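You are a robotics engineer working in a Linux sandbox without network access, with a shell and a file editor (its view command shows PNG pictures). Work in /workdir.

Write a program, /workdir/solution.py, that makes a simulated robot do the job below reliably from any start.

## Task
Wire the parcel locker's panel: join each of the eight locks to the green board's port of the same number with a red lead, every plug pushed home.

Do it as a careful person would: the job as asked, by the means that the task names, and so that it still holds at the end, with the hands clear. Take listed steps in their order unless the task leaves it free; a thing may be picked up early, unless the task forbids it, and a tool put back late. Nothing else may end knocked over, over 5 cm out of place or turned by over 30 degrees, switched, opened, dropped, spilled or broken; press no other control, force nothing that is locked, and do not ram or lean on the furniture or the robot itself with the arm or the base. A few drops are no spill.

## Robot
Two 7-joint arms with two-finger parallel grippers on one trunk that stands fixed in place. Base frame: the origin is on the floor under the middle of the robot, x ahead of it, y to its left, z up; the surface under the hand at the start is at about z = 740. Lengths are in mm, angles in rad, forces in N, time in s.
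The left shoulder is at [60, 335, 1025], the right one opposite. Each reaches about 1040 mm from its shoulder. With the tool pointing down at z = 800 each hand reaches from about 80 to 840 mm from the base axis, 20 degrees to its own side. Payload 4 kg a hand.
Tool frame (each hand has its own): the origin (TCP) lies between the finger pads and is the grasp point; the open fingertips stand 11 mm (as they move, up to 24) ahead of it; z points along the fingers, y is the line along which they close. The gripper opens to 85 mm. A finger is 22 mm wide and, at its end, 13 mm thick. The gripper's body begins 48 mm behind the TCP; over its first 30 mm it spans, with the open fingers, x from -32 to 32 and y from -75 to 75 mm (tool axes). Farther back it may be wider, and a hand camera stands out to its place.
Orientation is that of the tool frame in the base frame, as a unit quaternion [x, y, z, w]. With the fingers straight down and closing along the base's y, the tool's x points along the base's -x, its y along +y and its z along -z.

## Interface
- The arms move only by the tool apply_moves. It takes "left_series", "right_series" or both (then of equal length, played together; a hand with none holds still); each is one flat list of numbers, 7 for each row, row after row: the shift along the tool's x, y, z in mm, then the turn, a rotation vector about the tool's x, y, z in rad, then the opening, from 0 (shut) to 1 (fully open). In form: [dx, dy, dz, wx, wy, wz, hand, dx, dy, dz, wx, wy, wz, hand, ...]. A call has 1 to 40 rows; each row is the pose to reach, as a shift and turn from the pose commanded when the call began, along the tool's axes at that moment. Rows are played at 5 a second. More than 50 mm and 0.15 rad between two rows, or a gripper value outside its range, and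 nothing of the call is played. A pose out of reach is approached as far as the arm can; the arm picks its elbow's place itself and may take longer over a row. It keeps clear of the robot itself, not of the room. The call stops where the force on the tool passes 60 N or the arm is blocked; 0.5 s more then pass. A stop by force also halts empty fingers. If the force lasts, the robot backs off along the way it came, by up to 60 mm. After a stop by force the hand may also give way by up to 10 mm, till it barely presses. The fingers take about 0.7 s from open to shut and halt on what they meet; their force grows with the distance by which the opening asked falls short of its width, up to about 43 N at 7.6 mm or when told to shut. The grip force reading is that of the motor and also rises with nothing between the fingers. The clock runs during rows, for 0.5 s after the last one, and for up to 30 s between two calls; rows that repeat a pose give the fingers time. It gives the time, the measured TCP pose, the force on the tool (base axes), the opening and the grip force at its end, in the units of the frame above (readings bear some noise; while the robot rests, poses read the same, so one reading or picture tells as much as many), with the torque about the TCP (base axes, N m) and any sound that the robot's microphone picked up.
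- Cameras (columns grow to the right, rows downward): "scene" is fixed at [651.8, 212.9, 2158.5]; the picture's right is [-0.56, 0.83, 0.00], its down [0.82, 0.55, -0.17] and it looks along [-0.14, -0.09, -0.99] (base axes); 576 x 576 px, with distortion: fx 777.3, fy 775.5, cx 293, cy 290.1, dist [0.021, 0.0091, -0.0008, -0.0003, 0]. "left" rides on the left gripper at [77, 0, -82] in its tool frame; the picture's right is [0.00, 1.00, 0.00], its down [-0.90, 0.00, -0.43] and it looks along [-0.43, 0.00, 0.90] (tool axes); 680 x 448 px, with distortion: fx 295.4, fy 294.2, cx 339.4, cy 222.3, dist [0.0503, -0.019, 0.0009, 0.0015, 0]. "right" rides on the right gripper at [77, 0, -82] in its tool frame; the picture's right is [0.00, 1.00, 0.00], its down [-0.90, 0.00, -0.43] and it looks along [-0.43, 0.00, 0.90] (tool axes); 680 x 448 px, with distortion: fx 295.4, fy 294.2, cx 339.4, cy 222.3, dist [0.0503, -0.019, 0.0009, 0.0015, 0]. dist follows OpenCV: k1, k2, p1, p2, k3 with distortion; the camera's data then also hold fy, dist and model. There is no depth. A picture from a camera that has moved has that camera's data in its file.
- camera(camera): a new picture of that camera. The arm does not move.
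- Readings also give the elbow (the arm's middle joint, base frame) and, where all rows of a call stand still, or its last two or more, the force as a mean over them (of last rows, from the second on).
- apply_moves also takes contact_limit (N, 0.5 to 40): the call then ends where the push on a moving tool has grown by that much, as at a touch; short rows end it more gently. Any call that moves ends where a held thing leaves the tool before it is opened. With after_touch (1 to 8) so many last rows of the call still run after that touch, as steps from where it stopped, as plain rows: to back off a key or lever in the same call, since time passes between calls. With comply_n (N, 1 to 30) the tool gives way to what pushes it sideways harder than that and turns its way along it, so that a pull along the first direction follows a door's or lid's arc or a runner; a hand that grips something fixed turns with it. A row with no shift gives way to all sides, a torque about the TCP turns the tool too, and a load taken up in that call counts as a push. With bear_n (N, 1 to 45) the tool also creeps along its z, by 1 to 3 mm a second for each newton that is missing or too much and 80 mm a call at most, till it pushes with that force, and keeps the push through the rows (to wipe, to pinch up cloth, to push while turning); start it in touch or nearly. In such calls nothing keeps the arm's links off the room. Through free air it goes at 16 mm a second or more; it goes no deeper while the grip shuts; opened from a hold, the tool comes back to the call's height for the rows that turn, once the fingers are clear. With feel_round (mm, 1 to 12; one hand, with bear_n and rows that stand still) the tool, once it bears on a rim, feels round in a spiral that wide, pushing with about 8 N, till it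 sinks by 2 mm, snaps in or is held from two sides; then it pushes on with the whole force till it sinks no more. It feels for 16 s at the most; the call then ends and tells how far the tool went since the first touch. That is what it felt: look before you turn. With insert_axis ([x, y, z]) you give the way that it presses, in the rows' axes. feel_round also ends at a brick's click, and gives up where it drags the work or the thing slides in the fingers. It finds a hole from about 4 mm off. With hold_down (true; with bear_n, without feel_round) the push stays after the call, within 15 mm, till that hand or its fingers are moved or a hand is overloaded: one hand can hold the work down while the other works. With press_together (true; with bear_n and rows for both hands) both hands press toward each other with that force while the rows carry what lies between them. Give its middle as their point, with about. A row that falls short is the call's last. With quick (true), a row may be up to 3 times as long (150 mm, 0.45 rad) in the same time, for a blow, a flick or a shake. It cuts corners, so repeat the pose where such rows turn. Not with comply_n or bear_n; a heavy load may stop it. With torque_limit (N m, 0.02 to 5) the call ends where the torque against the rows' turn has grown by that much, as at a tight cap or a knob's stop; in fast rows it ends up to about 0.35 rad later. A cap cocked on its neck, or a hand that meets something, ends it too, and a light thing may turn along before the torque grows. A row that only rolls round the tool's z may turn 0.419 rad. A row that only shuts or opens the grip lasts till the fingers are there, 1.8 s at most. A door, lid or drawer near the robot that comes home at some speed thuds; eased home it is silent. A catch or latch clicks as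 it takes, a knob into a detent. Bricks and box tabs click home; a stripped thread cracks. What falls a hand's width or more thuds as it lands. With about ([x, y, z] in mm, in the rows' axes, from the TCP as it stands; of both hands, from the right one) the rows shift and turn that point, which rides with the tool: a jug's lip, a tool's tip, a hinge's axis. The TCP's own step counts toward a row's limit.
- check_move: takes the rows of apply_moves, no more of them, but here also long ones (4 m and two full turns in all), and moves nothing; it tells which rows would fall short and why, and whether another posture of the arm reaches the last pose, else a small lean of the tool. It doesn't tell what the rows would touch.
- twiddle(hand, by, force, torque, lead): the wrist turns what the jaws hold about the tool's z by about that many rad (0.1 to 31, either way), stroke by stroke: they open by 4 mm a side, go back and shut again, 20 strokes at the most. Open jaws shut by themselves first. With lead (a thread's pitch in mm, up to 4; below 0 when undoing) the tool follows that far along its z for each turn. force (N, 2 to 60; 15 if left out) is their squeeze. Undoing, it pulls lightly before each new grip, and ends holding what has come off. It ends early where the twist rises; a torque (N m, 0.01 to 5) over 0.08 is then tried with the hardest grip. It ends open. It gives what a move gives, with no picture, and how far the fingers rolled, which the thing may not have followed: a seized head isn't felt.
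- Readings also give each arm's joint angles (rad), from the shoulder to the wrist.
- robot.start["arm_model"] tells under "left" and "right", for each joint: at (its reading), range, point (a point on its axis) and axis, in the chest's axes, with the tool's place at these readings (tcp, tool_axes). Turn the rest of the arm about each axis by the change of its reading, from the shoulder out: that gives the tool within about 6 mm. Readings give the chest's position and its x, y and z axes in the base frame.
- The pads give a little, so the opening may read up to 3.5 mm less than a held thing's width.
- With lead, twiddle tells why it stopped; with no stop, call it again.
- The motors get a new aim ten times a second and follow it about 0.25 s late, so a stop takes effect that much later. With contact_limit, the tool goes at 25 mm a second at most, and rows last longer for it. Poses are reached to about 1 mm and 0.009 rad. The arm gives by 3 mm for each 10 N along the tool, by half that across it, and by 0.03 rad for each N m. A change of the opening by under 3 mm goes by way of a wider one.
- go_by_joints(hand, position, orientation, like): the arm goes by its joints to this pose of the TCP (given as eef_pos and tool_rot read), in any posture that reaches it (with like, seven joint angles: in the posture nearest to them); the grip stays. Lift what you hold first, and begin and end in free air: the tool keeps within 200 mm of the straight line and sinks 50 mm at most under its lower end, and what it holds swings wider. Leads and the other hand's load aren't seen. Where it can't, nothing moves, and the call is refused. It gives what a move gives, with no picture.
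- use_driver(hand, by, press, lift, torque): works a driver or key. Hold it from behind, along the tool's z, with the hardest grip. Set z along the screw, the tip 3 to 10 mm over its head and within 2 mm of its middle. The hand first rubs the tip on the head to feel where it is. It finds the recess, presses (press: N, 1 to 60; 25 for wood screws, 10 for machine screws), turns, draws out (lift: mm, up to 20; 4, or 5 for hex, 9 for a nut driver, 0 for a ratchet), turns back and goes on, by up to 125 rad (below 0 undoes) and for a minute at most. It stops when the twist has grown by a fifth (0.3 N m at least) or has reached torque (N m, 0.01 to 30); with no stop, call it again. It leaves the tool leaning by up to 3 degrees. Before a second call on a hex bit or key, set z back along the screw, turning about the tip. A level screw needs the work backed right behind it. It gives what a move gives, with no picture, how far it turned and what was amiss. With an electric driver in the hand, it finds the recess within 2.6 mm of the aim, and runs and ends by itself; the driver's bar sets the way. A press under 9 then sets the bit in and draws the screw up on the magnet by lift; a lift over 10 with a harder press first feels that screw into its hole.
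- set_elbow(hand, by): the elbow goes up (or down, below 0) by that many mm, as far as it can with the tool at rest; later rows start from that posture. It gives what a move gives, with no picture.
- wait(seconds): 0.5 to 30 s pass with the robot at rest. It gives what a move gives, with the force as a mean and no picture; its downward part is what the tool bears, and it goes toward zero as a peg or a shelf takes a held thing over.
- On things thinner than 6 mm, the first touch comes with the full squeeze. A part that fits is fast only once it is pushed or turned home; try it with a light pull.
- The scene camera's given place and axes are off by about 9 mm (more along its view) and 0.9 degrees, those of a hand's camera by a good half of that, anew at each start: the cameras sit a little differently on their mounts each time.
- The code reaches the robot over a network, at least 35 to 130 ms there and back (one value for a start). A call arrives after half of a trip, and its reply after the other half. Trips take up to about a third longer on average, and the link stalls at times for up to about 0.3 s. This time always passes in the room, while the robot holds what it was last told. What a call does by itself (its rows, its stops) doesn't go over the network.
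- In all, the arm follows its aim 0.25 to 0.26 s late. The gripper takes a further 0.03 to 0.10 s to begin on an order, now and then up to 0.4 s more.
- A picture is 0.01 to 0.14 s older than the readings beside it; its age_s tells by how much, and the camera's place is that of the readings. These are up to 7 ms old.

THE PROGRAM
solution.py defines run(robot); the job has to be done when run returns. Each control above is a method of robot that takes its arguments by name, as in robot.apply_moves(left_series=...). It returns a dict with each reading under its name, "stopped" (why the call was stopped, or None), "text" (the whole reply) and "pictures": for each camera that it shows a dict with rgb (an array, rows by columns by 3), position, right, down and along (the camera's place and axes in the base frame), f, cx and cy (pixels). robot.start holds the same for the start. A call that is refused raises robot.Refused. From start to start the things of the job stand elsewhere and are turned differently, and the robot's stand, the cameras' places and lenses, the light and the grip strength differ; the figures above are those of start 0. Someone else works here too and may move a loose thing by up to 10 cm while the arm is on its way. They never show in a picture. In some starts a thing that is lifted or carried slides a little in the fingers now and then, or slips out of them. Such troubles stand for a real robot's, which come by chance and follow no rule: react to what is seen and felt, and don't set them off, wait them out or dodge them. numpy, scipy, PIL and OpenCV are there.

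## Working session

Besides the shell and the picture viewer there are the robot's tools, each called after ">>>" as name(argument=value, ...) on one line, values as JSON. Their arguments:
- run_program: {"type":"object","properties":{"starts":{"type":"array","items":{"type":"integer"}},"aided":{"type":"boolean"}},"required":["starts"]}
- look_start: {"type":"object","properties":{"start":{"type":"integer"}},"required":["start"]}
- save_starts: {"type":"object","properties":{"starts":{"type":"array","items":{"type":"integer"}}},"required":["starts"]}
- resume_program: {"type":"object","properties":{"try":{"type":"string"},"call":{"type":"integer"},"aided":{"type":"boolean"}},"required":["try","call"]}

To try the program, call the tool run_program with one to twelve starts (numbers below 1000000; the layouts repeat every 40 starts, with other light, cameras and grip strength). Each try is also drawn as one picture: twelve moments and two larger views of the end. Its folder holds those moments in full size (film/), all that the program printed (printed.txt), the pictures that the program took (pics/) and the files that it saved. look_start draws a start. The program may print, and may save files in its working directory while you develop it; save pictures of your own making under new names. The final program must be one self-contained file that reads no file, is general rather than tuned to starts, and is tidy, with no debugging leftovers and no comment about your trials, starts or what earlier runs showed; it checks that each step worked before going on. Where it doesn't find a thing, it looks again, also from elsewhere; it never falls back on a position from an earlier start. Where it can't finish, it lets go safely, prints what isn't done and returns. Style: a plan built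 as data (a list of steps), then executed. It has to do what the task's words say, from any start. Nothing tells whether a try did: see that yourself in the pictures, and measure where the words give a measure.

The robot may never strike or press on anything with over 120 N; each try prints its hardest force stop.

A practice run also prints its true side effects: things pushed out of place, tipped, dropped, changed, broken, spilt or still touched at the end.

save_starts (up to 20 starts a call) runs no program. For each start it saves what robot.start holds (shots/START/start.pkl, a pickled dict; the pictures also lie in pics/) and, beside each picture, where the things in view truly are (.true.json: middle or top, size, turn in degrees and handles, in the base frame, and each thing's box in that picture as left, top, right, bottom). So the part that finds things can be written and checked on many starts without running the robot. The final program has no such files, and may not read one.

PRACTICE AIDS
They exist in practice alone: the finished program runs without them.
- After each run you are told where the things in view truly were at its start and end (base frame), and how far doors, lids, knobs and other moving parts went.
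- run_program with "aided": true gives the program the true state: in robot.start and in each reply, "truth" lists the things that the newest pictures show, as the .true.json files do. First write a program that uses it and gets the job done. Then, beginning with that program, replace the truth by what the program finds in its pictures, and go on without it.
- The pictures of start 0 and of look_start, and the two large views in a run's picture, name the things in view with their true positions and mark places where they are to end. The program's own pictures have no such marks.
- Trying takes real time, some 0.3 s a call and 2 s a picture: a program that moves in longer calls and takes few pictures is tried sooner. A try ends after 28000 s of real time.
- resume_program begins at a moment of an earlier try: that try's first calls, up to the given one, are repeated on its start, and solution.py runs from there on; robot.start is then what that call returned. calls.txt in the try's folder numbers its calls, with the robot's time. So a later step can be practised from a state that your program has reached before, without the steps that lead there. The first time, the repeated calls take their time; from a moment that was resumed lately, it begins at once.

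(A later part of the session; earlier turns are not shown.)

```bash
cd /workdir && cat src/f_scene.py src/h_plan.py
```

```text
# ---------------------------------------------------------------- what lies on the bench

End = namedtuple("End", "plug socket")
Lead = namedtuple("Lead", "ends course cost margin")
UNTRACED, UNPAIRED, KNOWN, MEMORY, CERTAIN = 60.0, 37.0, 30.0, 14.0, 6.0


class Clutter(namedtuple("Clutter", "place radius give end arc")):
    """Balls that stand for plugs and cables: how far each may be pushed, whose it is and how far behind its tail."""

    def where(self, mask):
        return Clutter(*(column[mask] for column in self))

    def near(self, point, reach):
        return self.where(np.linalg.norm(self.place[:, :2] - point[:2], axis=1) < reach)


def seating(views, socket):
    """How far from home a plug stands in this socket, and how clearly its cable is seen to begin there."""
    outs, sides = np.arange(-9.0, 17.0, 0.5), np.arange(-5.0, 5.1)
    tail = seated(socket).middle + TAIL * X
    total = np.zeros((len(sides), len(outs), 3))
    for view in views:
        ray = unit(tail - view.position)
        rim = CABLE_RADIUS * ray[0] / np.hypot(*ray[1:])
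        shades = view.sample(tail + (rim - outs)[:, None] * X + sides[:, None, None] * Y, view.shades)
        total += np.minimum(shades / [0.7, 1, 1], 1) * (300 / np.linalg.norm(tail - view.position)) ** 2
    edge = np.correlate((total[..., 0] / (total[..., 2] + 0.05)).max(0), np.sign(np.arange(-7, 8)) / 7, "valid")
    return outs[7 + edge.argmax()], edge.max()


def right_way_round(space, plug):
    """The plug, turned end for end if its cable clearly leaves it on the other side."""
    turned = Plug(plug.middle, -plug.axis)
    ahead, behind = (follow(space, p, strides=7, width=60)[-1].cost[0] for p in (plug, turned))
    return turned if behind < ahead - 4 else plug


def change(a, b):
    """Grows from 0 to 1 with the way that a plug would have gone from pose a to pose b."""
    way = np.linalg.norm(a.middle - b.middle) + 15 * np.linalg.norm(a.axis - b.axis)
    return min(1.0, np.log1p((way / 6) ** 2) / 6)


def hook(first, second):
    """The first point's index on the first course from which it winds round the second, over and under; or None."""
    def cross(a, b):
        return a[..., 0] * b[..., 1] - a[..., 1] * b[..., 0]

    a, b, gap = np.diff(first, axis=0)[:, None], np.diff(second, axis=0), second[:-1] - first[:-1, None]
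    area = cross(a, b) + 1e-9
    s, t = cross(gap, b) / area, cross(gap, a) / area
    rise = gap[..., 2] + t * b[:, 2] - s * a[..., 2]
    windings = ((s >= 0) & (s < 1) & (t >= 0) & (t < 1)) * np.sign(area) * np.clip(rise / 3, -1, 1)
    total = windings.sum()
    return int(np.argmax((windings * total > 0).any(1))) if abs(total) > 1.3 else None


class Scene:
    """The plugs, loose or in sockets, and which two of them belong to one lead."""

    def __init__(self, views, filled, earlier):
        self.views = views
        self.seats = {socket: seating(views, socket) for socket in SOCKET_Y}
        filled = {socket for socket, (out, clarity) in self.seats.items()
                  if (clarity > 0.2 if socket in filled else clarity > 0.45 and out < 4)}
        loose = []
        for plug in find_plugs(views, filled):
            entered = {s for s in SOCKET_Y if np.linalg.norm((plug.middle - seated(s).middle) * [0.6, 1, 1]) < 7}
            filled |= entered
            loose += [] if entered else [plug]
        self.filled = filled
        self.ends = [End(seated(socket), socket) for socket in SOCKET_Y if socket in filled]
        space = RedSpace(views, [end.plug for end in self.ends] + loose)
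        self.ends += [End(right_way_round(space, plug), None) for plug in loose]
        self.pair_ends([follow(space, end.plug) for end in self.ends], earlier)
        self.clutter = self.gather()

    def pair_ends(self, ways, earlier):
        traced, joined = np.full((len(ways), len(ways)), UNTRACED), {}
        for i, j in combinations(range(len(ways)), 2):
            cost, joined[i, j] = join(ways[i], ways[j])
            traced[i, j] = traced[j, i] = min(cost, UNTRACED)
        pairs, self.regret = match(self.recall(traced, earlier) if earlier else traced + self.as_coiled(), UNPAIRED)
        self.leads, self.courses = [], [trace_back(way, HALF_WAY + 1, 0) for way in ways]
        for i, j in pairs:
            course = joined[i, j] if traced[i, j] < UNTRACED else None
            self.leads.append(Lead((i, j), course, traced[i, j], np.delete(self.regret[i], [i, j]).min(initial=UNTRACED)))
            if course is not None:
                self.courses[i], self.courses[j] = course, course[::-1]

    def as_coiled(self):
        """Costs that favour pairs which lie side by side, as the ends of an unused lead do."""
        middles, axes = (np.reshape([end.plug[k] for end in self.ends], (-1, 3)) for k in range(2))
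        gaps = middles[:, None] - middles
        along = (gaps * (axes[:, None] + axes)).sum(-1) / 2
        return np.minimum(5.0, ((np.linalg.norm(gaps, axis=-1) - 47) / 25) ** 2 + (along / 15) ** 2)

    def recall(self, traced, earlier):
        """The costs, eased for the earlier scene's pairs as far as their plugs can be told again."""
        costs = traced.copy()
        for lead in earlier.leads:
            sockets = {earlier.ends[i].socket for i in lead.ends}
            if sockets <= self.filled and lead.margin > CERTAIN:
                i, j = map(self.at, sockets)
                costs[i, j] = costs[j, i] = min(costs[i, j], KNOWN)
        moved = 0.5 * MEMORY * np.reshape([[change(a.plug, b.plug) for b in earlier.ends] for a in self.ends],
                                          (len(self.ends), len(earlier.ends)))
        before = np.minimum(0.4 * earlier.regret, MEMORY)
        half = (moved[:, :, None] + before).min(1, initial=MEMORY)
        return costs + (half[:, None] + moved).min(-1, initial=MEMORY)

    def gather(self):
        body, cable = np.array([21.0, 16, 9, 5, 0, -5, -9, -16, -20]), np.arange(0, CABLE_LENGTH / 2, 2.5)
        radius = np.r_[np.where(abs(body) < BODY, PLUG_RADIUS + 0.3, 3.0), np.full(len(cable), CABLE_RADIUS)]
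        arc = np.r_[TAIL - body, cable]
        parts = [np.empty((0, 7))]
        for i, ((middle, axis), socket) in enumerate(self.ends):
            steps = STRIDE * np.arange(len(self.courses[i]))
            place = np.vstack([middle + body[:, None] * axis,
                               np.transpose([np.interp(cable, steps, column) for column in self.courses[i].T])])
            give = np.clip(6 + 0.5 * arc, 2, 40) if socket else np.full(len(arc), 40.0 if self.anchor(i) else 60.0)
            parts.append(np.c_[place, radius, give, np.full(len(arc), i), arc])
        table = np.vstack(parts)
        return Clutter(table[:, :3], *table[:, 3:].T)

    def at(self, socket):
        return next((i for i, end in enumerate(self.ends) if end.socket == socket), None)

    def lead_of(self, index):
        return next((lead for lead in self.leads if index in lead.ends), None)

    def partner(self, index):
        lead = self.lead_of(index)
        return None if lead is None else sum(lead.ends) - index

    def anchor(self, index):
        """The socket that holds the other end of this plug's lead, if any does."""
        other = self.partner(index)
        return None if other is None else self.ends[other].socket

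    def hooks(self, index):
        """The places on this plug's course, as indices, where its cable is hooked round another lead."""
        found = (hook(self.courses[index], lead.course) for lead in self.leads if index not in lead.ends and lead.course is not None)
        return [k for k in found if k is not None]

    def wired(self, number):
        lock = self.at(("lock", number))
        return lock is not None and self.anchor(lock) == ("port", number)

    def sunk(self, socket):
        return self.seats[socket][0] <= 0.5


# ---------------------------------------------------------------- choosing the next steps

# A lead goes through shapes: as it lies, with one plug in, with both. A move puts in a plug and leads from one to the next.
Move = namedtuple("Move", "before after index plug socket cost")
Task = namedtuple("Task", "lead shapes moves")
# Where grasps have failed, where plugs lay when their cables were drawn, and the sockets whose plugs were pressed.
History = namedtuple("History", "failed drawn pressed")
RISKY = 8.0


def counterpart(socket):
    return ("port" if socket[0] == "lock" else "lock"), socket[1]


def loop_of(number):
    """The likely shape of a wired lead."""
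    plugs = seated(("lock", number)), seated(("port", number))
    first, second = (plug.middle + TAIL * X for plug in plugs)
    share = np.linspace(0, 1, 50)[:, None]
    sweep = 0.46 * np.sqrt(CABLE_LENGTH ** 2 - np.sum((second - first) ** 2)) * np.sin(np.pi * share) ** 0.8
    return shape_of(first + share * (second - first) - sweep * X - 32 * (1 - abs(2 * share - 1)) * Z, *plugs)


def half_loop(socket, plug):
    """The likely course of a lead with one end in the socket, and the pose that its other plug then takes.

    The cable keeps the kink at its middle and forms a V; the plug swings round, and is pushed or drawn a little.
    """
    tail = seated(socket).middle + TAIL * X
    start, arms = (tail - 44 * X) * [1, 1, 0], np.array([174.0, 208.0])
    way = unit(plug.middle * [1, 1, 0] - start)
    middle = start + way * min(np.linalg.norm(plug.middle * [1, 1, 0] - start), 350)

    def kink():
        span = max(np.linalg.norm(middle - start), 40)
        along = (arms[0] ** 2 - arms[1] ** 2 + span ** 2) / (2 * span)
        return start + along * way + np.sqrt(max(arms[0] ** 2 - along ** 2, 0)) * np.cross(Z, way) * np.sign(way[1])

    axis = unit(middle - kink())
    end = middle + axis * max(0.0, 27 - 0.095 * np.linalg.norm((middle - tail)[:2]))
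    corners = np.array([tail, start + 28 * Z, kink() + 2 * Z, end + TAIL * axis + 2 * Z])
    arcs = np.r_[0, np.cumsum(np.linalg.norm(np.diff(corners, axis=0), axis=1))]
    course = np.transpose([np.interp(np.linspace(0, arcs[-1], 50), arcs, column) for column in corners.T])
    return ndimage.gaussian_filter1d(course, 3, axis=0, mode="nearest"), Plug(end + PLUG_RADIUS * Z, axis)


def shape_of(course, *plugs):
    """Points on a lead's cable and on the flanks of its plugs."""
    flanks = box_corners(np.arange(-14.0, 15, 7), [-5, 5], [0])
    return np.vstack([course] + [middle + flanks @ [axis, np.cross(Z, axis), Z] for middle, axis in plugs])


def hindrance(plug, shape):
    """Roughly the risk that a lead of this shape adds to taking the plug: most where it lies low or is stiffly held."""
    offsets, across = shape - plug.middle, np.cross(Z, plug.axis)
    gap = np.maximum(abs(offsets[:, :2] @ plug.axis[:2] - 2) - 18, abs(offsets @ across) - 20)
    weights = np.interp(shape[:, 2], [12, 22], [8.0, 3.5]) + np.interp(shape[:, 0], [-75, -40, -28], [0, 3, 18]) * (shape[:, 2] > 22)
    return float(np.max(weights * np.clip((10 - gap) / 24, 0, 1)))


def meets(first, second):
    return cKDTree(first[:, :2]).query(second[:, :2], distance_upper_bound=6.0)[0].min() < 6.0


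def lies_on(first, second):
    distances, nearest = cKDTree(second[:, :2]).query(first[:, :2])
    return bool(np.any((distances < 4.5) & (first[:, 2] > second[nearest, 2] + 2.5)))


def snagging(move, shape, other, loose):
    """The cost of taking a loose lead from under another, and of carrying it over that one, which hooks the two."""
    if loose:
        return 2.0 * lies_on(other, shape)
    way = np.linspace(move.plug.middle, seated(move.socket).middle + TAIL * X, 40)
    return meets(shape, other) * (0.4 + 1.6 * meets(way, other))


def first_moves(tasks, present_risk):
    """Yields (move, task, cost of the best order of all moves that begins with it).

    `present_risk` rates a move that can be made now; what the other leads' shapes do not explain of it stays with it.
    """
    sizes, priced = [len(task.shapes) for task in tasks], []
    for i, task in enumerate(tasks):
        for move in task.moves:
            risk = extra = np.zeros([1] * len(tasks))
            for j, other in enumerate(tasks):
                if j != i:
                    along = [-1 if axis == j else 1 for axis in range(len(tasks))]
                    risk = risk + np.reshape([hindrance(move.plug, shape) for shape in other.shapes], along)
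                    if move.before == 0 and sizes[i] == 4:
                        extra = extra + np.reshape([snagging(move, task.shapes[0], shape, k == 0 and sizes[j] == 4)
                                                    for k, shape in enumerate(other.shapes)], along)
            if move.before == 0:
                risk = risk + max(0.0, present_risk(move) - risk.flat[0])
            priced.append((i, move, np.take(move.cost + risk + 0.1 * risk ** 2 + extra, 0, i)))
    left = np.full(sizes, np.inf)
    left.flat[-1] = 0.0
    for _ in range(2 * len(tasks)):
        for i, move, cost in priced:
            stages = np.moveaxis(left, i, 0)
            stages[move.before] = np.minimum(stages[move.before], cost + stages[move.after])
    for i, move, cost in priced:
        if move.before == 0:
            yield move, tasks[i], cost.flat[0] + np.take(left, move.after, i).flat[0]


class Planner:
    """Turns a scene into the list of steps that comes next."""

    def __init__(self, arms, scene, history):
        self.arms, self.scene, self.history = arms, scene, history
        self.loose = {i: end.plug for i, end in enumerate(scene.ends) if end.socket is None}
        self.grips = {i: plug_grips(scene, i) for i in self.loose}
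        self.hooks = {i: scene.hooks(i) for i in self.loose}
        self.grasps = {}

    def steps(self, second_look):
        return self.wiring() or (second_look and self.correcting()) or self.pressing()

    def penalty(self, place):
        return 7.0 * sum(np.linalg.norm(place - failed) < 9 for failed in self.history.failed)

    def grasp(self, move):
        index, socket = move.index, move.socket
        if (index, socket) not in self.grasps:
            grasp = choose_grasp(self.arms, self.grips[index], socket)
            penalty = self.penalty(grasp.spot.middle)
            self.grasps[index, socket] = grasp._replace(cost=grasp.cost + penalty, risk=grasp.risk + penalty)
        return self.grasps[index, socket]

    def shape(self, lead):
        return shape_of(np.vstack([self.scene.courses[i][:HALF_WAY + 1] for i in lead.ends]),
                        *(self.scene.ends[i].plug for i in lead.ends))

    def left_to_right(self, lead):
        """A loose lead's ends in the order in which they go into the panel without a twist in the cable."""
        first, second = (self.loose[i] for i in lead.ends)
        if lead.course is None:
            winding = np.cross(first.axis + second.axis, first.middle - second.middle)[2]
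        else:
            steps = np.vstack([-first.axis, np.diff(lead.course[::3], axis=0), second.axis])
            winding = wrap(np.diff(np.arctan2(steps[:, 1], steps[:, 0]))).sum() + heading_of(first) - heading_of(second)
        return lead.ends if winding > 0 else lead.ends[::-1]

    def begun_task(self, lead):
        """What is left to do for a lead with a plug in a socket."""
        for index in set(lead.ends) & set(self.loose):
            anchor = self.scene.anchor(index)
            if anchor and counterpart(anchor) not in self.scene.filled:
                move = Move(0, 1, index, self.loose[index], counterpart(anchor), 0.0)
                return Task(lead, [self.shape(lead), loop_of(anchor[1])], [move])
        return Task(lead, [self.shape(lead)], [])

    def loose_task(self, lead, number):
        """The two ways of wiring a lock with a loose lead."""
        ends = self.left_to_right(lead)
        sockets = sorted((("lock", number), ("port", number)), key=SOCKET_Y.get, reverse=True)
        shapes, moves = [self.shape(lead)], []
        for side in (1, -1):
            (first, second), (socket, other) = ends[::side], sockets[::side]
            course, swung = half_loop(socket, self.loose[second])
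            apart = side * (SOCKET_Y[socket] - self.loose[second].middle[1])
            cramped = np.array([(110 - apart) / 40, (swung.middle[0] + 50) / 18, (abs(swung.middle[1]) - 385) / 14])
            hauled = [np.linalg.norm(self.scene.courses[first][k] - seated(socket).middle) - k * STRIDE for k in self.hooks[first]]
            dragged = np.linalg.norm(swung.middle - self.loose[second].middle) / 30 + max([0.0] + hauled) / 20
            moves += [Move(0, len(shapes), first, self.loose[first], socket, np.sum(cramped.clip(0, 3.2) ** 2) + dragged),
                      Move(len(shapes), 3, second, swung, other, 0.0)]
            shapes.append(shape_of(course, seated(socket), swung))
        return Task(lead, shapes + [loop_of(number)], moves)

    def remoteness(self, lead, number):
        """The cost of taking a loose lead sideways to a lock; it is higher for a lead that is hooked round another."""
        way = (sum(self.loose[i].middle[1] for i in lead.ends) - LOCK_Y[number] - PORT_Y[number]) / 2
        return (way / (40 if self.hooks[lead.ends[0]] else 80)) ** 2

    def allotments(self):
        """Yields (cost, tasks) for the loose leads matched to the nearest free locks, and with any two neighbours swapped."""
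        leads = [lead for lead in self.scene.leads if set(lead.ends) <= set(self.loose)]
        numbers = [n for n in LOCK_Y if not {("lock", n), ("port", n)} & self.scene.filled]
        costs = np.reshape([[self.remoteness(lead, n) for lead in leads] for n in numbers], (len(numbers), len(leads)))
        rows, nearest = optimize.linear_sum_assignment(costs)
        for k in range(max(len(rows), 1)):
            columns = nearest.copy()
            if k:
                columns[[k - 1, k]] = nearest[[k, k - 1]]
            yield costs[rows, columns].sum(), [self.loose_task(leads[c], numbers[r]) for r, c in zip(rows, columns)]

    def wiring(self):
        """Puts in the plug that begins the best order of all that is left, or first draws it to a freer place."""
        begun = [self.begun_task(lead) for lead in self.scene.leads if not set(lead.ends) <= set(self.loose)]
        options = []
        for cost, tasks in self.allotments():
            for move, task, total in first_moves(begun + tasks, lambda move: min(self.grasp(move).cost, 14)):
                doubt = 3 * max(0.0, CERTAIN - task.lead.margin) - 0.3 if len(task.moves) == 1 else 0.0
                options.append((cost + total + doubt + 0.05 * min(self.grasp(move).cost, 14), move))
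        if not options:
            return []
        _, move = min(options, key=lambda option: option[0])
        grasp = self.grasp(move)
        if grasp.risk > RISKY:
            tried = sum(np.linalg.norm(move.plug.middle - place) < 40 for place in self.history.drawn)
            cost, pinch, way, plug = choose_pull(self.arms, self.scene, move.index, self.penalty, 35 + 30 * min(tried, 2))
            if cost + 2 * tried < grasp.risk + 2:
                return [("approach", move.index, pinch), ("grip",), ("slide_out",), ("draw", way, plug), ("let_go",)]
        return [("approach", move.index, grasp), ("take_aim",), ("grip",), ("slide_out",), ("lift",),
                ("insert", move.socket), ("let_go",)]

    def seated_grasp(self, socket):
        index = self.scene.at(socket)
        return index, choose_grasp(self.arms, plug_grips(self.scene, index)[:1])

    def correcting(self):
        """Takes out a plug whose lead surely cannot join a lock to its own port."""
        scene = self.scene
        for socket in sorted(scene.filled, reverse=True):
            index = scene.at(socket)
            lead, anchor = scene.lead_of(index), scene.anchor(index)
            if (lead and lead.margin > CERTAIN and lead.cost < UNPAIRED and not scene.wired(socket[1])
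                    and (anchor or counterpart(socket) in scene.filled)):
                return [("approach", *self.seated_grasp(socket)), ("grip",), ("unplug", socket), ("lay_down",)]
        return []

    def pressing(self):
        """Pushes home a plug that stands out of its socket."""
        for socket in sorted(self.scene.filled):
            if not self.scene.sunk(socket) and self.history.pressed.count(socket) < 2:
                return [("approach", *self.seated_grasp(socket)), ("grip",), ("press", socket), ("let_go",)]
        return []
```

```bash
cd /workdir && cat src/i_job.py src/g_grasp.py
```

```text
# ---------------------------------------------------------------- the job

# Camera places (x, y, z, yaw, tilt) of the left hand; the right hand's are mirrored.
SEARCH_VIEWS = [(330, 230, 1200, 0, 15), (420, 300, 1260, -15, 5)]
CALIBRATION_VIEWS = [(-190, 220, 200, 0, 18), (-125, 130, 200, 40, 10), (-140, 290, 200, -30, 10), (-110, 250, 215, 0, -3)]
# Camera places (x, left y, right y, z, tilt) of both hands, and how they are shifted for further looks.
SURVEY_VIEWS = [(-300, 330, -110, 300, -3), (-300, 110, -330, 300, -3), (-172, 110, -330, 230, 0), (-172, 330, -110, 230, 0)]
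SURVEY_SHIFTS = [(0, 0, 0), (35, 45, -15), (-45, -45, 10), (60, -25, 50)]
CARRY_Z, HOVER_Z, CLEAR_Z = 62.0, 70.0, 125.0
MOST_ROUNDS = 60


class Trouble(Exception):
    """A step did not work; the message says what was noticed."""


class Job:
    """The steps that a plan can name."""

    def __init__(self, robot):
        self.arms = Arms(robot)
        self.scene, self.filled = None, set()
        self.history = History([], [], [])
        self.index = self.grasp = self.held = None
        self.shut = self.firm = False

    def execute(self, steps):
        for name, *arguments in steps:
            getattr(self, name)(*arguments)

    def go(self, waypoints, trouble, **options):
        stopped = self.arms.move({self.grasp.hand: waypoints}, **options)
        if stopped:
            raise Trouble(f"{trouble} ({stopped})")

    # -- looking

    def visit(self, place):
        """Takes both cameras to mirrored places and returns their pictures in the base frame."""
        arms, (x, y, z, yaw, tilt) = self.arms, place
        arms.move({hand: [arms.eye(hand, x, SIDE[hand] * y, z, SIDE[hand] * yaw, tilt)] for hand in HANDS})
        return [(hand, arms.look(hand, Frame())) for hand in HANDS]

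    def straighten(self):
        """Brings the raised arms into the working posture; tells whether one of them had to move."""
        arms = self.arms
        return any([arms.unwind(hand, arms.eye(hand, -250, SIDE[hand] * 260, 380)) for hand in HANDS if arms.twisted(hand)])

    def find_bench(self):
        arms = self.arms
        for place in [None] + SEARCH_VIEWS:
            arms.frame = Frame()
            panel, score = find_panel([view for _, view in self.visit(place)] if place else
                                      [View(arms.robot.start["pictures"][hand]) for hand in HANDS])
            if score > 0.45:
                arms.frame = panel
                self.straighten()
                found = calibrate([shot for place in CALIBRATION_VIEWS for shot in self.visit(place)], panel)
                if found:
                    arms.frame, arms.mount = found
                    return
        raise Trouble("the panel was not found")

    def survey(self, attempt=0):
        arms, views = self.arms, []
        dx, dy, dz = SURVEY_SHIFTS[attempt]
        for x, left, right, z, tilt in SURVEY_VIEWS:
            paths = {hand: [arms.eye(hand, x + dx, y + dy, z + dz, 0, tilt)] for hand, y in zip(HANDS, (left, right))}
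            arms.move(paths)
            if not views and self.straighten():
                arms.move(paths)
            views += [add_shades(arms.look(hand)) for hand in HANDS]
        self.scene = Scene(views + (self.scene.views[:len(views)] if attempt else []), self.filled, self.scene)
        self.filled = set(self.scene.filled)

    # -- taking hold

    def approach(self, index, grasp):
        """Brings the shut fingers over the spot, and the other hand out of the way."""
        self.index, self.grasp = index, grasp
        arms, hand, other = self.arms, grasp.hand, HANDS[grasp.hand == "left"]
        above, axes = grasp_pose(grasp, max(HOVER_Z, skim_of(grasp.spot) + 25))
        between = (arms.aim(hand)[0] + above) / 2 * [1, 1, 0] + 150 * Z
        stopped = arms.move({hand: [(between, tool_axes(grasp.yaw / 2, grasp.tilt / 2), 2.0), (above, axes, None)],
                             other: [arms.eye(other, -260, SIDE[other] * 370, 290)]})
        if stopped:
            raise Trouble(f"the hand did not get over the lead ({stopped})")

    def take_aim(self):
        """Checks from close by that the plug is still there, and finds its pose more exactly."""
        plug, close = self.scene.ends[self.index].plug, add_shades(self.arms.look(self.grasp.hand))
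        seen = fit_plug([close], plug, hold=(0, 0, 200, 0, 200))
        if plug_score([close], seen) < 0.4 or np.linalg.norm(seen.middle - plug.middle) > 5:
            raise Trouble("the plug is not where it was seen")
        plug = fit_plug(showing(self.scene.views, plug.middle) + [close, close], plug)
        self.grasp = self.grasp._replace(spot=Spot(*plug, PLUG_RADIUS))

    def grip(self):
        """Combs in to the spot, feels for the table beside it and shuts the fingers."""
        arms, grasp, hand, spot = self.arms, self.grasp, self.grasp.hand, self.grasp.spot
        sag = (arms.aim(hand)[0] - arms.pose(hand)[0]) * [0.5, 0.5, 0]
        position, axes = grasp_pose(grasp)
        skim = grasp_pose(grasp, skim_of(spot))[0] + sag
        above = (skim + grasp.entry) * [1, 1, 0] + arms.aim(hand)[0] * Z
        self.go([(above, axes, None), (skim + grasp.entry + 8 * Z, None, None)], "the way down is blocked", step=25)
        self.go([(skim + grasp.entry, None, None), (skim, None, None)] + [(None, None, grasp.opening)] * 2,
                "the way to the lead is blocked", step=10)
        arms.move({hand: [(position + sag - 8 * lying(spot) * Z, None, None)]}, step=4, contact_limit=5)
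        short = arms.pose(hand)[0][2] - position[2]
        if short > 7:
            raise Trouble("a finger landed on something")
        self.shut, self.firm = True, short < 1.8
        arms.move({hand: [(None, None, 0.0)] * 3})
        if spot.radius == PLUG_RADIUS:
            if abs(arms.opening(hand) - PLUG_WIDTH) > 1.5:
                raise Trouble("the fingers did not get the plug alone")
            position, axes = arms.pose(hand)
            middle = spot.middle + Z * (PLUG_RADIUS - spot.middle[2]) * lying(spot)
            along = direction(grasp.yaw, pitch_of(spot) + 0.02 * (not lying(spot) and self.scene.ends[self.index].socket is None))
            self.held = Plug((middle - position) @ axes * [1, 0, 1], unit(along @ axes * [1, 0, 1]))

    def slide_out(self):
        """Leaves by the way that the fingers came, from under the hanging cables."""
        start = self.arms.aim(self.grasp.hand)[0] + 6 * Z
        if self.grasp.entry.any():
            self.arms.move({self.grasp.hand: [(start, None, None), (start + self.grasp.entry, None, None)]}, step=5, contact_limit=5)

    def lift(self):
        """Raises the plug over the other leads and checks that none of them has come up with it."""
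        arms, hand = self.arms, self.grasp.hand
        start, axes = arms.aim(hand)
        raised = start + Z * max(0.0, CARRY_Z - (start + axes @ self.held.middle)[2])
        self.go([(start + 12 * Z, None, None), (raised + X * min(0.0, -60 - start[0]), None, None)],
                "the plug could not be lifted", step=20)
        position, axes = arms.pose(hand)
        if crossed(arms.look(hand), Plug(position + axes @ self.held.middle, axes @ self.held.axis)):
            arms.move({hand: [(raised, None, None), (start + 25 * Z, None, None)]}, step=25)
            arms.move({hand: [(start - 8 * Z, None, None)]}, step=5, contact_limit=5)
            self.history.failed.append(start + axes @ self.held.middle)
            self.held = None
            raise Trouble("another cable lies over the plug")
        if not self.firm:
            raise Trouble("the plug is held too high to be put in")

    # -- working with the lead

    def insert(self, socket):
        arms, hand = self.arms, self.grasp.hand
        axes = tool_axes(0.0, np.arcsin(self.held.axis[2]))
        tip = self.held.middle + TIP * self.held.axis

        def at(x, z=SOCKET_Z):
            return np.array([x, SOCKET_Y[socket], z]) - axes @ tip

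        self.go([(at(-25, CARRY_Z), axes, None), (at(-12), None, None), (at(-4), None, None)],
                "the plug did not get to the socket", step=25)
        position, turned = arms.pose(hand)
        error = (position + turned @ tip - at(0) - axes @ tip) * [0, 1, 1]
        self.go([(at(-3) - error, None, None)], "the plug did not get to the socket")
        arms.heard = ""
        self.filled.add(socket)
        arms.move({hand: [(at(26) - error, None, None)]}, step=2, contact_limit=18)
        if "snap" not in arms.heard:
            self.go([(at(-3) - error, axes, None)], "the plug did not come out again", step=10)
            arms.move({hand: [(None, None, None)]}, bear_n=18, feel_round=6, insert_axis=axes[0].tolist())
        if "snap" not in arms.heard:
            self.go([(at(-20) - error, axes, None)], "the plug did not come out again", step=10)
            self.filled.remove(socket)
            raise Trouble("the plug did not snap home")
        arms.move({hand: [(arms.pose(hand)[0] - 0.5 * X, axes, None)]})
        self.scene.ends[self.index] = End(seated(socket), socket)

    def press(self, socket):
        arms, hand = self.arms, self.grasp.hand
        self.history.pressed.append(socket)
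        arms.move({hand: [(arms.aim(hand)[0] + 25 * X, None, None)]}, step=2, contact_limit=18)
        arms.move({hand: [(arms.pose(hand)[0] - 0.5 * X, None, None)]})

    def unplug(self, socket):
        self.go([(self.arms.aim(self.grasp.hand)[0] - 35 * X, None, None)], "the plug did not come out", step=4)
        self.filled.remove(socket)

    def draw(self, way, plug):
        """Draws the pinched cable over the table, and its plug after it."""
        arms, hand = self.arms, self.grasp.hand
        start = arms.aim(hand)[0] * [1, 1, 0] + grasp_pose(self.grasp, skim_of(self.grasp.spot))[0] * Z
        arms.move({hand: [(start, None, None), (start + way, None, None)]}, step=5,
                  contact_limit=max(2.0, 5.5 - np.linalg.norm(arms.force(hand))))
        self.history.failed.append(self.grasp.spot.middle)
        self.history.drawn.append(self.scene.ends[self.index].plug.middle)
        self.scene.ends[self.index] = End(plug, None)

    def lay_down(self):
        """Lays the held plug on a free part of the table."""
        arms, hand = self.arms, self.grasp.hand
        start, axes = arms.aim(hand)
        offset, axis = axes @ self.held.middle, axes @ self.held.axis
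        berth = free_berth(self.scene, self.index, start + offset, heading_of(Plug(None, axis)))
        level = Z * max(start[2], CARRY_Z - offset[2])
        arms.move({hand: [(start * [1, 1, 0] + level, None, None), ((berth - offset) * [1, 1, 0] + level, None, None),
                          (berth - offset + 20 * Z, None, None)]}, step=25)
        arms.move({hand: [(arms.aim(hand)[0] * [1, 1, 0] + (berth - offset - 3 * Z) * Z, None, None)]}, step=5, contact_limit=5)
        self.scene.ends[self.index] = End(Plug(berth, axis), None)
        self.let_go()

    def let_go(self):
        """Opens the fingers just enough and goes up, giving way to a cable that clings to them."""
        arms, hand = self.arms, self.grasp.hand
        opening = max(22.0, arms.opening(hand) + 9 * self.shut)
        front = max(arms.aim(hand)[0][0], -50.0)
        self.shut, self.held = False, None
        arms.move({hand: [(None, None, min(opening, FULL_OPENING))] * 3})
        for guard in 4 * [{"contact_limit": 3}] + [{}]:
            position = arms.aim(hand)[0]
            if not arms.move({hand: [(position + Z * max(0.0, CLEAR_Z - position[2]), None, None)]}, step=5, **guard):
                return
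            aside = arms.aim(hand)[0] + 20 * unit(arms.force(hand) * [1, 1, 0] + X)
            arms.move({hand: [(np.minimum(aside, [front, np.inf, np.inf]), None, None)]}, step=10)

    def recover(self):
        self.history.failed.append(self.grasp.spot.middle)
        if self.held and self.arms.opening(self.grasp.hand) > PLUG_WIDTH - 4:
            self.lay_down()
        else:
            self.let_go()

    # -- the whole job

    def undone(self):
        if self.scene is None:
            return list(LOCK_Y)
        return [n for n in LOCK_Y if not self.scene.wired(n)]

    def wire(self):
        """Plans and executes one plug's steps at a time, with a new survey after each, till all locks are wired."""
        attempt = 0
        for _ in range(MOST_ROUNDS):
            self.survey(attempt)
            steps = Planner(self.arms, self.scene, self.history).steps(attempt > 0)
            if steps:
                attempt = 0
                try:
                    self.execute(steps)
                except Trouble:
                    self.recover()
            elif self.undone() and attempt + 1 < len(SURVEY_SHIFTS):
                attempt += 1
            else:
                return

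    def park(self):
        self.arms.move({hand: [self.arms.eye(hand, -280, SIDE[hand] * 280, 340)] for hand in HANDS})


PLAN = [("find_bench",), ("wire",), ("park",)]


def run(robot):
    job = Job(robot)
    try:
        job.execute(PLAN)
    except Trouble as trouble:
        print(f"Stopped: {trouble}.")
    print(f"Not wired: locks {job.undone()}." if job.undone() else "All eight locks are wired.")


# ---------------------------------------------------------------- choosing a grasp

# What the fingers close on: a plug, or a piece of its cable.
Spot = namedtuple("Spot", "middle axis radius")
# The shut fingers come down `entry` away from the spot and slide there over it, which combs hanging cables aside.
# They then open by `opening`, `shift` along the spot and `side` across it. `risk` is the clutter's share of `cost`.
Grasp = namedtuple("Grasp", "cost risk spot hand yaw tilt shift side opening entry")
FINGER_HALF_WIDTH, FINGER_THICKNESS, PLUG_WIDTH = 11.0, 13.0, 13.0
GRIP_SHIFT, SKIM_Z = -5.0, 14.5


@lru_cache(None)
def hand_points(opening):
    """Points on the outside of the gripper, its camera and the wrist, in the tool frame."""
    half, tip = opening / 2, finger_length(opening)
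    rings = [(11, half + 13, tip), (12, half + 17, tip - 20), (20, half + 26, tip - 45), (20, 58, -38),
             (22, 70, -50), (32, 45, -52), (32, 72, -70), (45, 45, -85), (55, 55, -190)]
    return np.vstack([box_corners([-x, 0, x], [-y, 0, y], [z]) for x, y, z in rings] + [box_corners([60, 95], [-22, 22], [-75])])


def furniture_cost(position, axes, opening):
    return max(0.0, (5 - furniture_gap(position + hand_points(opening) @ axes.T)) / 2) ** 2


def heading_of(thing):
    return float(np.arctan2(thing.axis[1], thing.axis[0]))


def lying(spot):
    return spot.middle[2] < spot.radius + 2.5


def pitch_of(spot):
    return 0.0 if lying(spot) or spot.radius < PLUG_RADIUS else float(np.arcsin(spot.axis[2]))


def floor_of(spot):
    """How low the fingertips go beside the spot."""
    return 0.0 if lying(spot) else max(0.0, spot.middle[2] - PLUG_RADIUS)


def skim_of(spot):
    """How low the shut fingertips can pass over the spot."""
    return max(SKIM_Z, spot.middle[2] + spot.radius + 1.5 + BODY * abs(spot.axis[2]))


def grasp_pose(grasp, floor=None):
    """The tool's pose with the fingertips on both sides of the spot and their lower edge at the height `floor`."""
    spot, axes = grasp.spot, tool_axes(grasp.yaw, grasp.tilt)
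    tips = spot.middle + grasp.shift * spot.axis + grasp.side * axes[:, 1]
    tips[2] = (floor_of(spot) if floor is None else floor) + FINGER_HALF_WIDTH * abs(np.sin(grasp.tilt))
    return tips - finger_length(PLUG_WIDTH) * axes[:, 2], axes


def seen_from(places, yaws, clutter):
    """How far the clutter lies ahead of each place and to its left."""
    offsets = clutter.place[:, :2] - places[..., None, :2]
    cos, sin = np.cos(yaws)[..., None], np.sin(yaws)[..., None]
    return offsets[..., 0] * cos + offsets[..., 1] * sin, offsets[..., 1] * cos - offsets[..., 0] * sin


def finger_risk(spot, clutter, own, tips, yaw, openings):
    """Risk that open fingers, let down at each of `tips`, land on something or get more than the spot."""
    ahead, left = seen_from(tips, yaw, clutter)
    radius, height, half = clutter.radius, clutter.place[:, 2], openings[:, None] / 2
    along, across = abs(ahead) - FINGER_HALF_WIDTH - radius, abs(left)
    gap = np.maximum(along, np.maximum(half - across, across - half - FINGER_THICKNESS) - radius)
    raised = height > spot.middle[2] + 3
    landing = np.where(radius > 2.5, 7.0, np.where(raised, 5.5, 4.0)) * np.clip((3.0 - gap) / 3.0, 0, 1.5) ** 2
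    pinching = np.where(radius > 2.5, 25.0, 12.0) * np.clip((2.0 - along) / 3.0, 0, 1) * (across < half + radius)
    on_nose = 10.0 * raised * (across < 6) * (ahead > 0) * (ahead < TIP + 8) * (spot.radius == PLUG_RADIUS)
    counts = height + radius > floor_of(spot) - 1
    return (landing * counts).max(-1, initial=0) + (np.maximum(pinching, on_nose) * counts * ~own).max(-1, initial=0)


def push_risk(clutter, starts, stops, yaw):
    """Risk in how far shut fingers push the clutter as they slide from each start to its stop."""
    enter, leave = 0.0, 1.0
    for first, last, half in zip(seen_from(starts, yaw, clutter), seen_from(stops, yaw, clutter), (12.0, 18.0)):
        travel = np.where(abs(first - last) < 1e-6, 1e-6, first - last)
        a, b = (first - half - clutter.radius) / travel, (first + half + clutter.radius) / travel
        enter, leave = np.maximum(enter, np.minimum(a, b)), np.minimum(leave, np.maximum(a, b))
    push = (1 - enter) * np.linalg.norm(stops - starts, axis=-1)[..., None] + 6
    return ((enter < leave) * 2.0 * (push / clutter.give) ** 2).max(-1, initial=0)


def comb_entry(spot, clutter, tips, yaw):
    """(risk, entry) of the best place near `tips` to let the shut fingers down between the hanging cables."""
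    entries = box_corners(*2 * [np.arange(-48.0, 49, 6)], [0])
    ahead, left = seen_from(tips + entries, yaw, clutter)
    gap = np.maximum(abs(ahead) - FINGER_HALF_WIDTH, abs(left) - FINGER_THICKNESS - 2)
    if spot.radius == PLUG_RADIUS:
        gap = np.minimum(gap, np.maximum(abs(ahead - BODY) - BODY - 1, abs(left) - PLUG_RADIUS))
    landing = 14.0 * (np.clip((5.0 - gap + clutter.radius) / 6.0, 0, 1) ** 2).max(-1, initial=0)
    length = np.linalg.norm(entries, axis=1)
    risks = (landing + push_risk(clutter, tips + entries, tips, yaw) + 0.02 * length + 0.3 * (length > 0)
             + 20 * (tips[0] + entries[:, 0] > max(-36.0, tips[0])))
    return risks.min(), entries[risks.argmin()]


def grips(spot, clutter, own):
    """The best way to put the fingers round the spot, for each of a few turns of the hand."""
    skim, close = skim_of(spot), np.linalg.norm(clutter.place[:, :2] - spot.middle[:2], axis=1)
    low = (close < 50) & (own | (clutter.place[:, 2] < skim + 4))
    in_reach, hanging = clutter.where(low), clutter.where((close < 110) & ~own & (clutter.place[:, 2] + clutter.radius > skim))
    if spot.radius == PLUG_RADIUS:
        shifts, sides, openings = box_corners([-10.0, -7.5, GRIP_SHIFT, -2.5], np.arange(-6.0, 7, 2), [18.0, 21, 25, 30, 36]).T
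        turns, plain = [0, -12, 12, -24, 24], 0.06 * (shifts - GRIP_SHIFT) ** 2 + 0.08 * abs(sides) + 0.03 * abs(openings - 25)
    else:
        shifts, sides, openings = box_corners([0.0], np.arange(-4.0, 5, 2), [12.0, 16, 20]).T
        turns, plain = [0, 180], 0.08 * abs(sides) + 0.03 * abs(openings - 16)
    found = []
    for turn in np.radians(turns):
        yaw = heading_of(spot) + turn
        tips = spot.middle + shifts[:, None] * spot.axis + sides[:, None] * direction(yaw + np.pi / 2)
        risks = finger_risk(spot, in_reach, own[low], tips, yaw, openings)
        k = (plain + risks).argmin()
        combing, entry = comb_entry(spot, hanging, tips[k], yaw)
        risk = risks[k] + combing + (pitch_of(spot) / 0.17) ** 2
        found.append(Grasp(risk + plain[k] + 12 * np.sin(turn) ** 2, risk, spot, None, yaw, None,
                           shifts[k], sides[k], openings[k], entry))
    return found


def plug_grips(scene, index):
    clutter = scene.clutter
    return grips(Spot(*scene.ends[index].plug, PLUG_RADIUS), clutter, (clutter.end == index) & (clutter.arc < 16))


def pose_cost(arms, hand, position, axes):
    return arms.strain(hand, position, axes) + max(0.0, (20 - SIDE[hand] * position[1]) / 90) ** 2


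def choose_grasp(arms, options, socket=None):
    """The grip, hand and tilt that are easiest; if a socket is named, also for putting the plug in there."""
    best = None
    for grip in sorted(options, key=lambda g: g.cost):
        for hand, tilt in product(HANDS, np.radians([6, 10, 15, 20])):
            cost = grip.cost + 25 * (tilt - 0.1) ** 2 + 0.2 * wrap(grip.yaw) ** 2
            if best and cost > best.cost:
                continue
            grasp = grip._replace(hand=hand, yaw=wrap(grip.yaw), tilt=tilt + np.clip(pitch_of(grip.spot), -0.3, 0.3))
            position, axes = grasp_pose(grasp)
            tight = max(furniture_cost(position + entry, axes, grip.opening) for entry in (0.0, grip.entry))
            cost += tight + pose_cost(arms, hand, position, axes)
            if socket:
                home = grasp_pose(grasp._replace(spot=Spot(*seated(socket), PLUG_RADIUS), yaw=0.0, tilt=tilt, side=0.0))
                cost += furniture_cost(*home, grip.opening) + pose_cost(arms, hand, *home)
            if best is None or cost < best.cost:
                best = grasp._replace(cost=cost, risk=grip.risk + tight)
    return best


def berth_risk(clutter, middles, yaws):
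    """How hard a plug would be to take from each of these places on the table."""
    ahead, left = seen_from(middles, yaws, clutter)
    gap = np.maximum(abs(ahead - 3) - 22, abs(left) - 24) - clutter.radius
    weight = np.where(clutter.place[:, 2] > SKIM_Z + 6, 5.0, np.where(clutter.radius > 2.5, 14.0, 10.0))
    astray = np.maximum.reduce([middles[..., 0] + 55, -265 - middles[..., 0], abs(middles[..., 1]) - 375]).clip(0)
    return ((weight * np.clip((8 - gap) / 20, 0, 1)).max(-1, initial=0) + (astray / 8) ** 2
            + 2 * np.clip(abs(wrap(yaws)) - 0.7, 0, 1.5))


def free_berth(scene, index, place, yaw):
    """A place on the table near `place` where this plug can lie free, within its cable's reach."""
    middles = place * [1, 1, 0] + box_corners(*2 * [np.arange(-130.0, 131, 10)], [PLUG_RADIUS])
    clutter = scene.clutter.where(scene.clutter.end != index).near(place, 230)
    risks = berth_risk(clutter, middles, np.full(len(middles), yaw)) + np.linalg.norm((middles - place)[:, :2], axis=1) / 40
    if scene.anchor(index):
        risks += (np.linalg.norm(middles - seated(scene.anchor(index)).middle, axis=1) - 270).clip(0)
    return middles[risks.argmin()]


def trail(chain, ways):
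    """Where the last two links of a chain come to lie when its first is drawn along each of these ways."""
    lengths = np.linalg.norm(np.diff(chain, axis=0), axis=1)
    links = np.repeat(chain[:, None], len(ways), 1)
    for share in np.linspace(0, 1, 13)[1:]:
        links[0] = chain[0] + share * ways
        for k, length in enumerate(lengths):
            links[k + 1] = links[k] + length * unit(links[k + 1] - links[k] + 1e-9)
    return links[-2], links[-1]


def choose_pull(arms, scene, index, penalty, least):
    """(cost, grasp, way, plug) of the best way to pinch this plug's cable and draw the plug to a freer place."""
    plug, course, clutter = scene.ends[index].plug, scene.courses[index], scene.clutter
    others = clutter.where(clutter.end != index).near(plug.middle, 170)
    options = []
    for k in range(1, 21, 2):
        spot = Spot(course[k], unit(course[k - 1] - course[k + 1]), CABLE_RADIUS)
        own = (clutter.end == index) & (abs(clutter.arc - k * STRIDE) < 28) & (clutter.arc >= 0)
        grasp = choose_grasp(arms, grips(spot, clutter, own))
        turns, lengths, _ = box_corners(np.radians(np.arange(-90, 91, 30)), np.linspace(least, 125, 4), [0]).T
        ways = lengths[:, None] * direction(heading_of(spot) + np.pi + turns)
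        start = spot.middle + grasp.entry
        stops = start + ways
        tails, tips = trail(np.vstack([course[k::-1], plug.middle + TIP * plug.axis]) * [1, 1, 0], grasp.entry + ways)
        middles, axes = (tails + tips) / 2 + PLUG_RADIUS * Z, unit(tips - tails)
        tall = clutter.where((clutter.end != index) & (clutter.place[:, 2] + clutter.radius > SKIM_Z)).near(start, 160)
        astray = np.maximum.reduce([stops[:, 0] + 75, -325 - stops[:, 0], abs(stops[:, 1]) - 365]).clip(0)
        costs = (grasp.cost + penalty(spot.middle) + 0.12 * k + lengths / 100 + 0.6 * turns ** 2 + (astray / 6) ** 2
                 + push_risk(tall, start, stops, grasp.yaw) + berth_risk(others, middles, np.arctan2(axes[:, 1], axes[:, 0]))
                 + 8 * np.clip(1 - np.linalg.norm(middles - plug.middle, axis=1) / 25, 0, 1))
        if scene.anchor(index):
            slack = CABLE_LENGTH - k * STRIDE - 30
            costs += (np.linalg.norm(stops - seated(scene.anchor(index)).middle, axis=1) - slack).clip(0)
        n = costs.argmin()
        options.append((costs[n], grasp, ways[n], Plug(middles[n], axes[n])))
    return min(options, key=lambda option: option[0])
```

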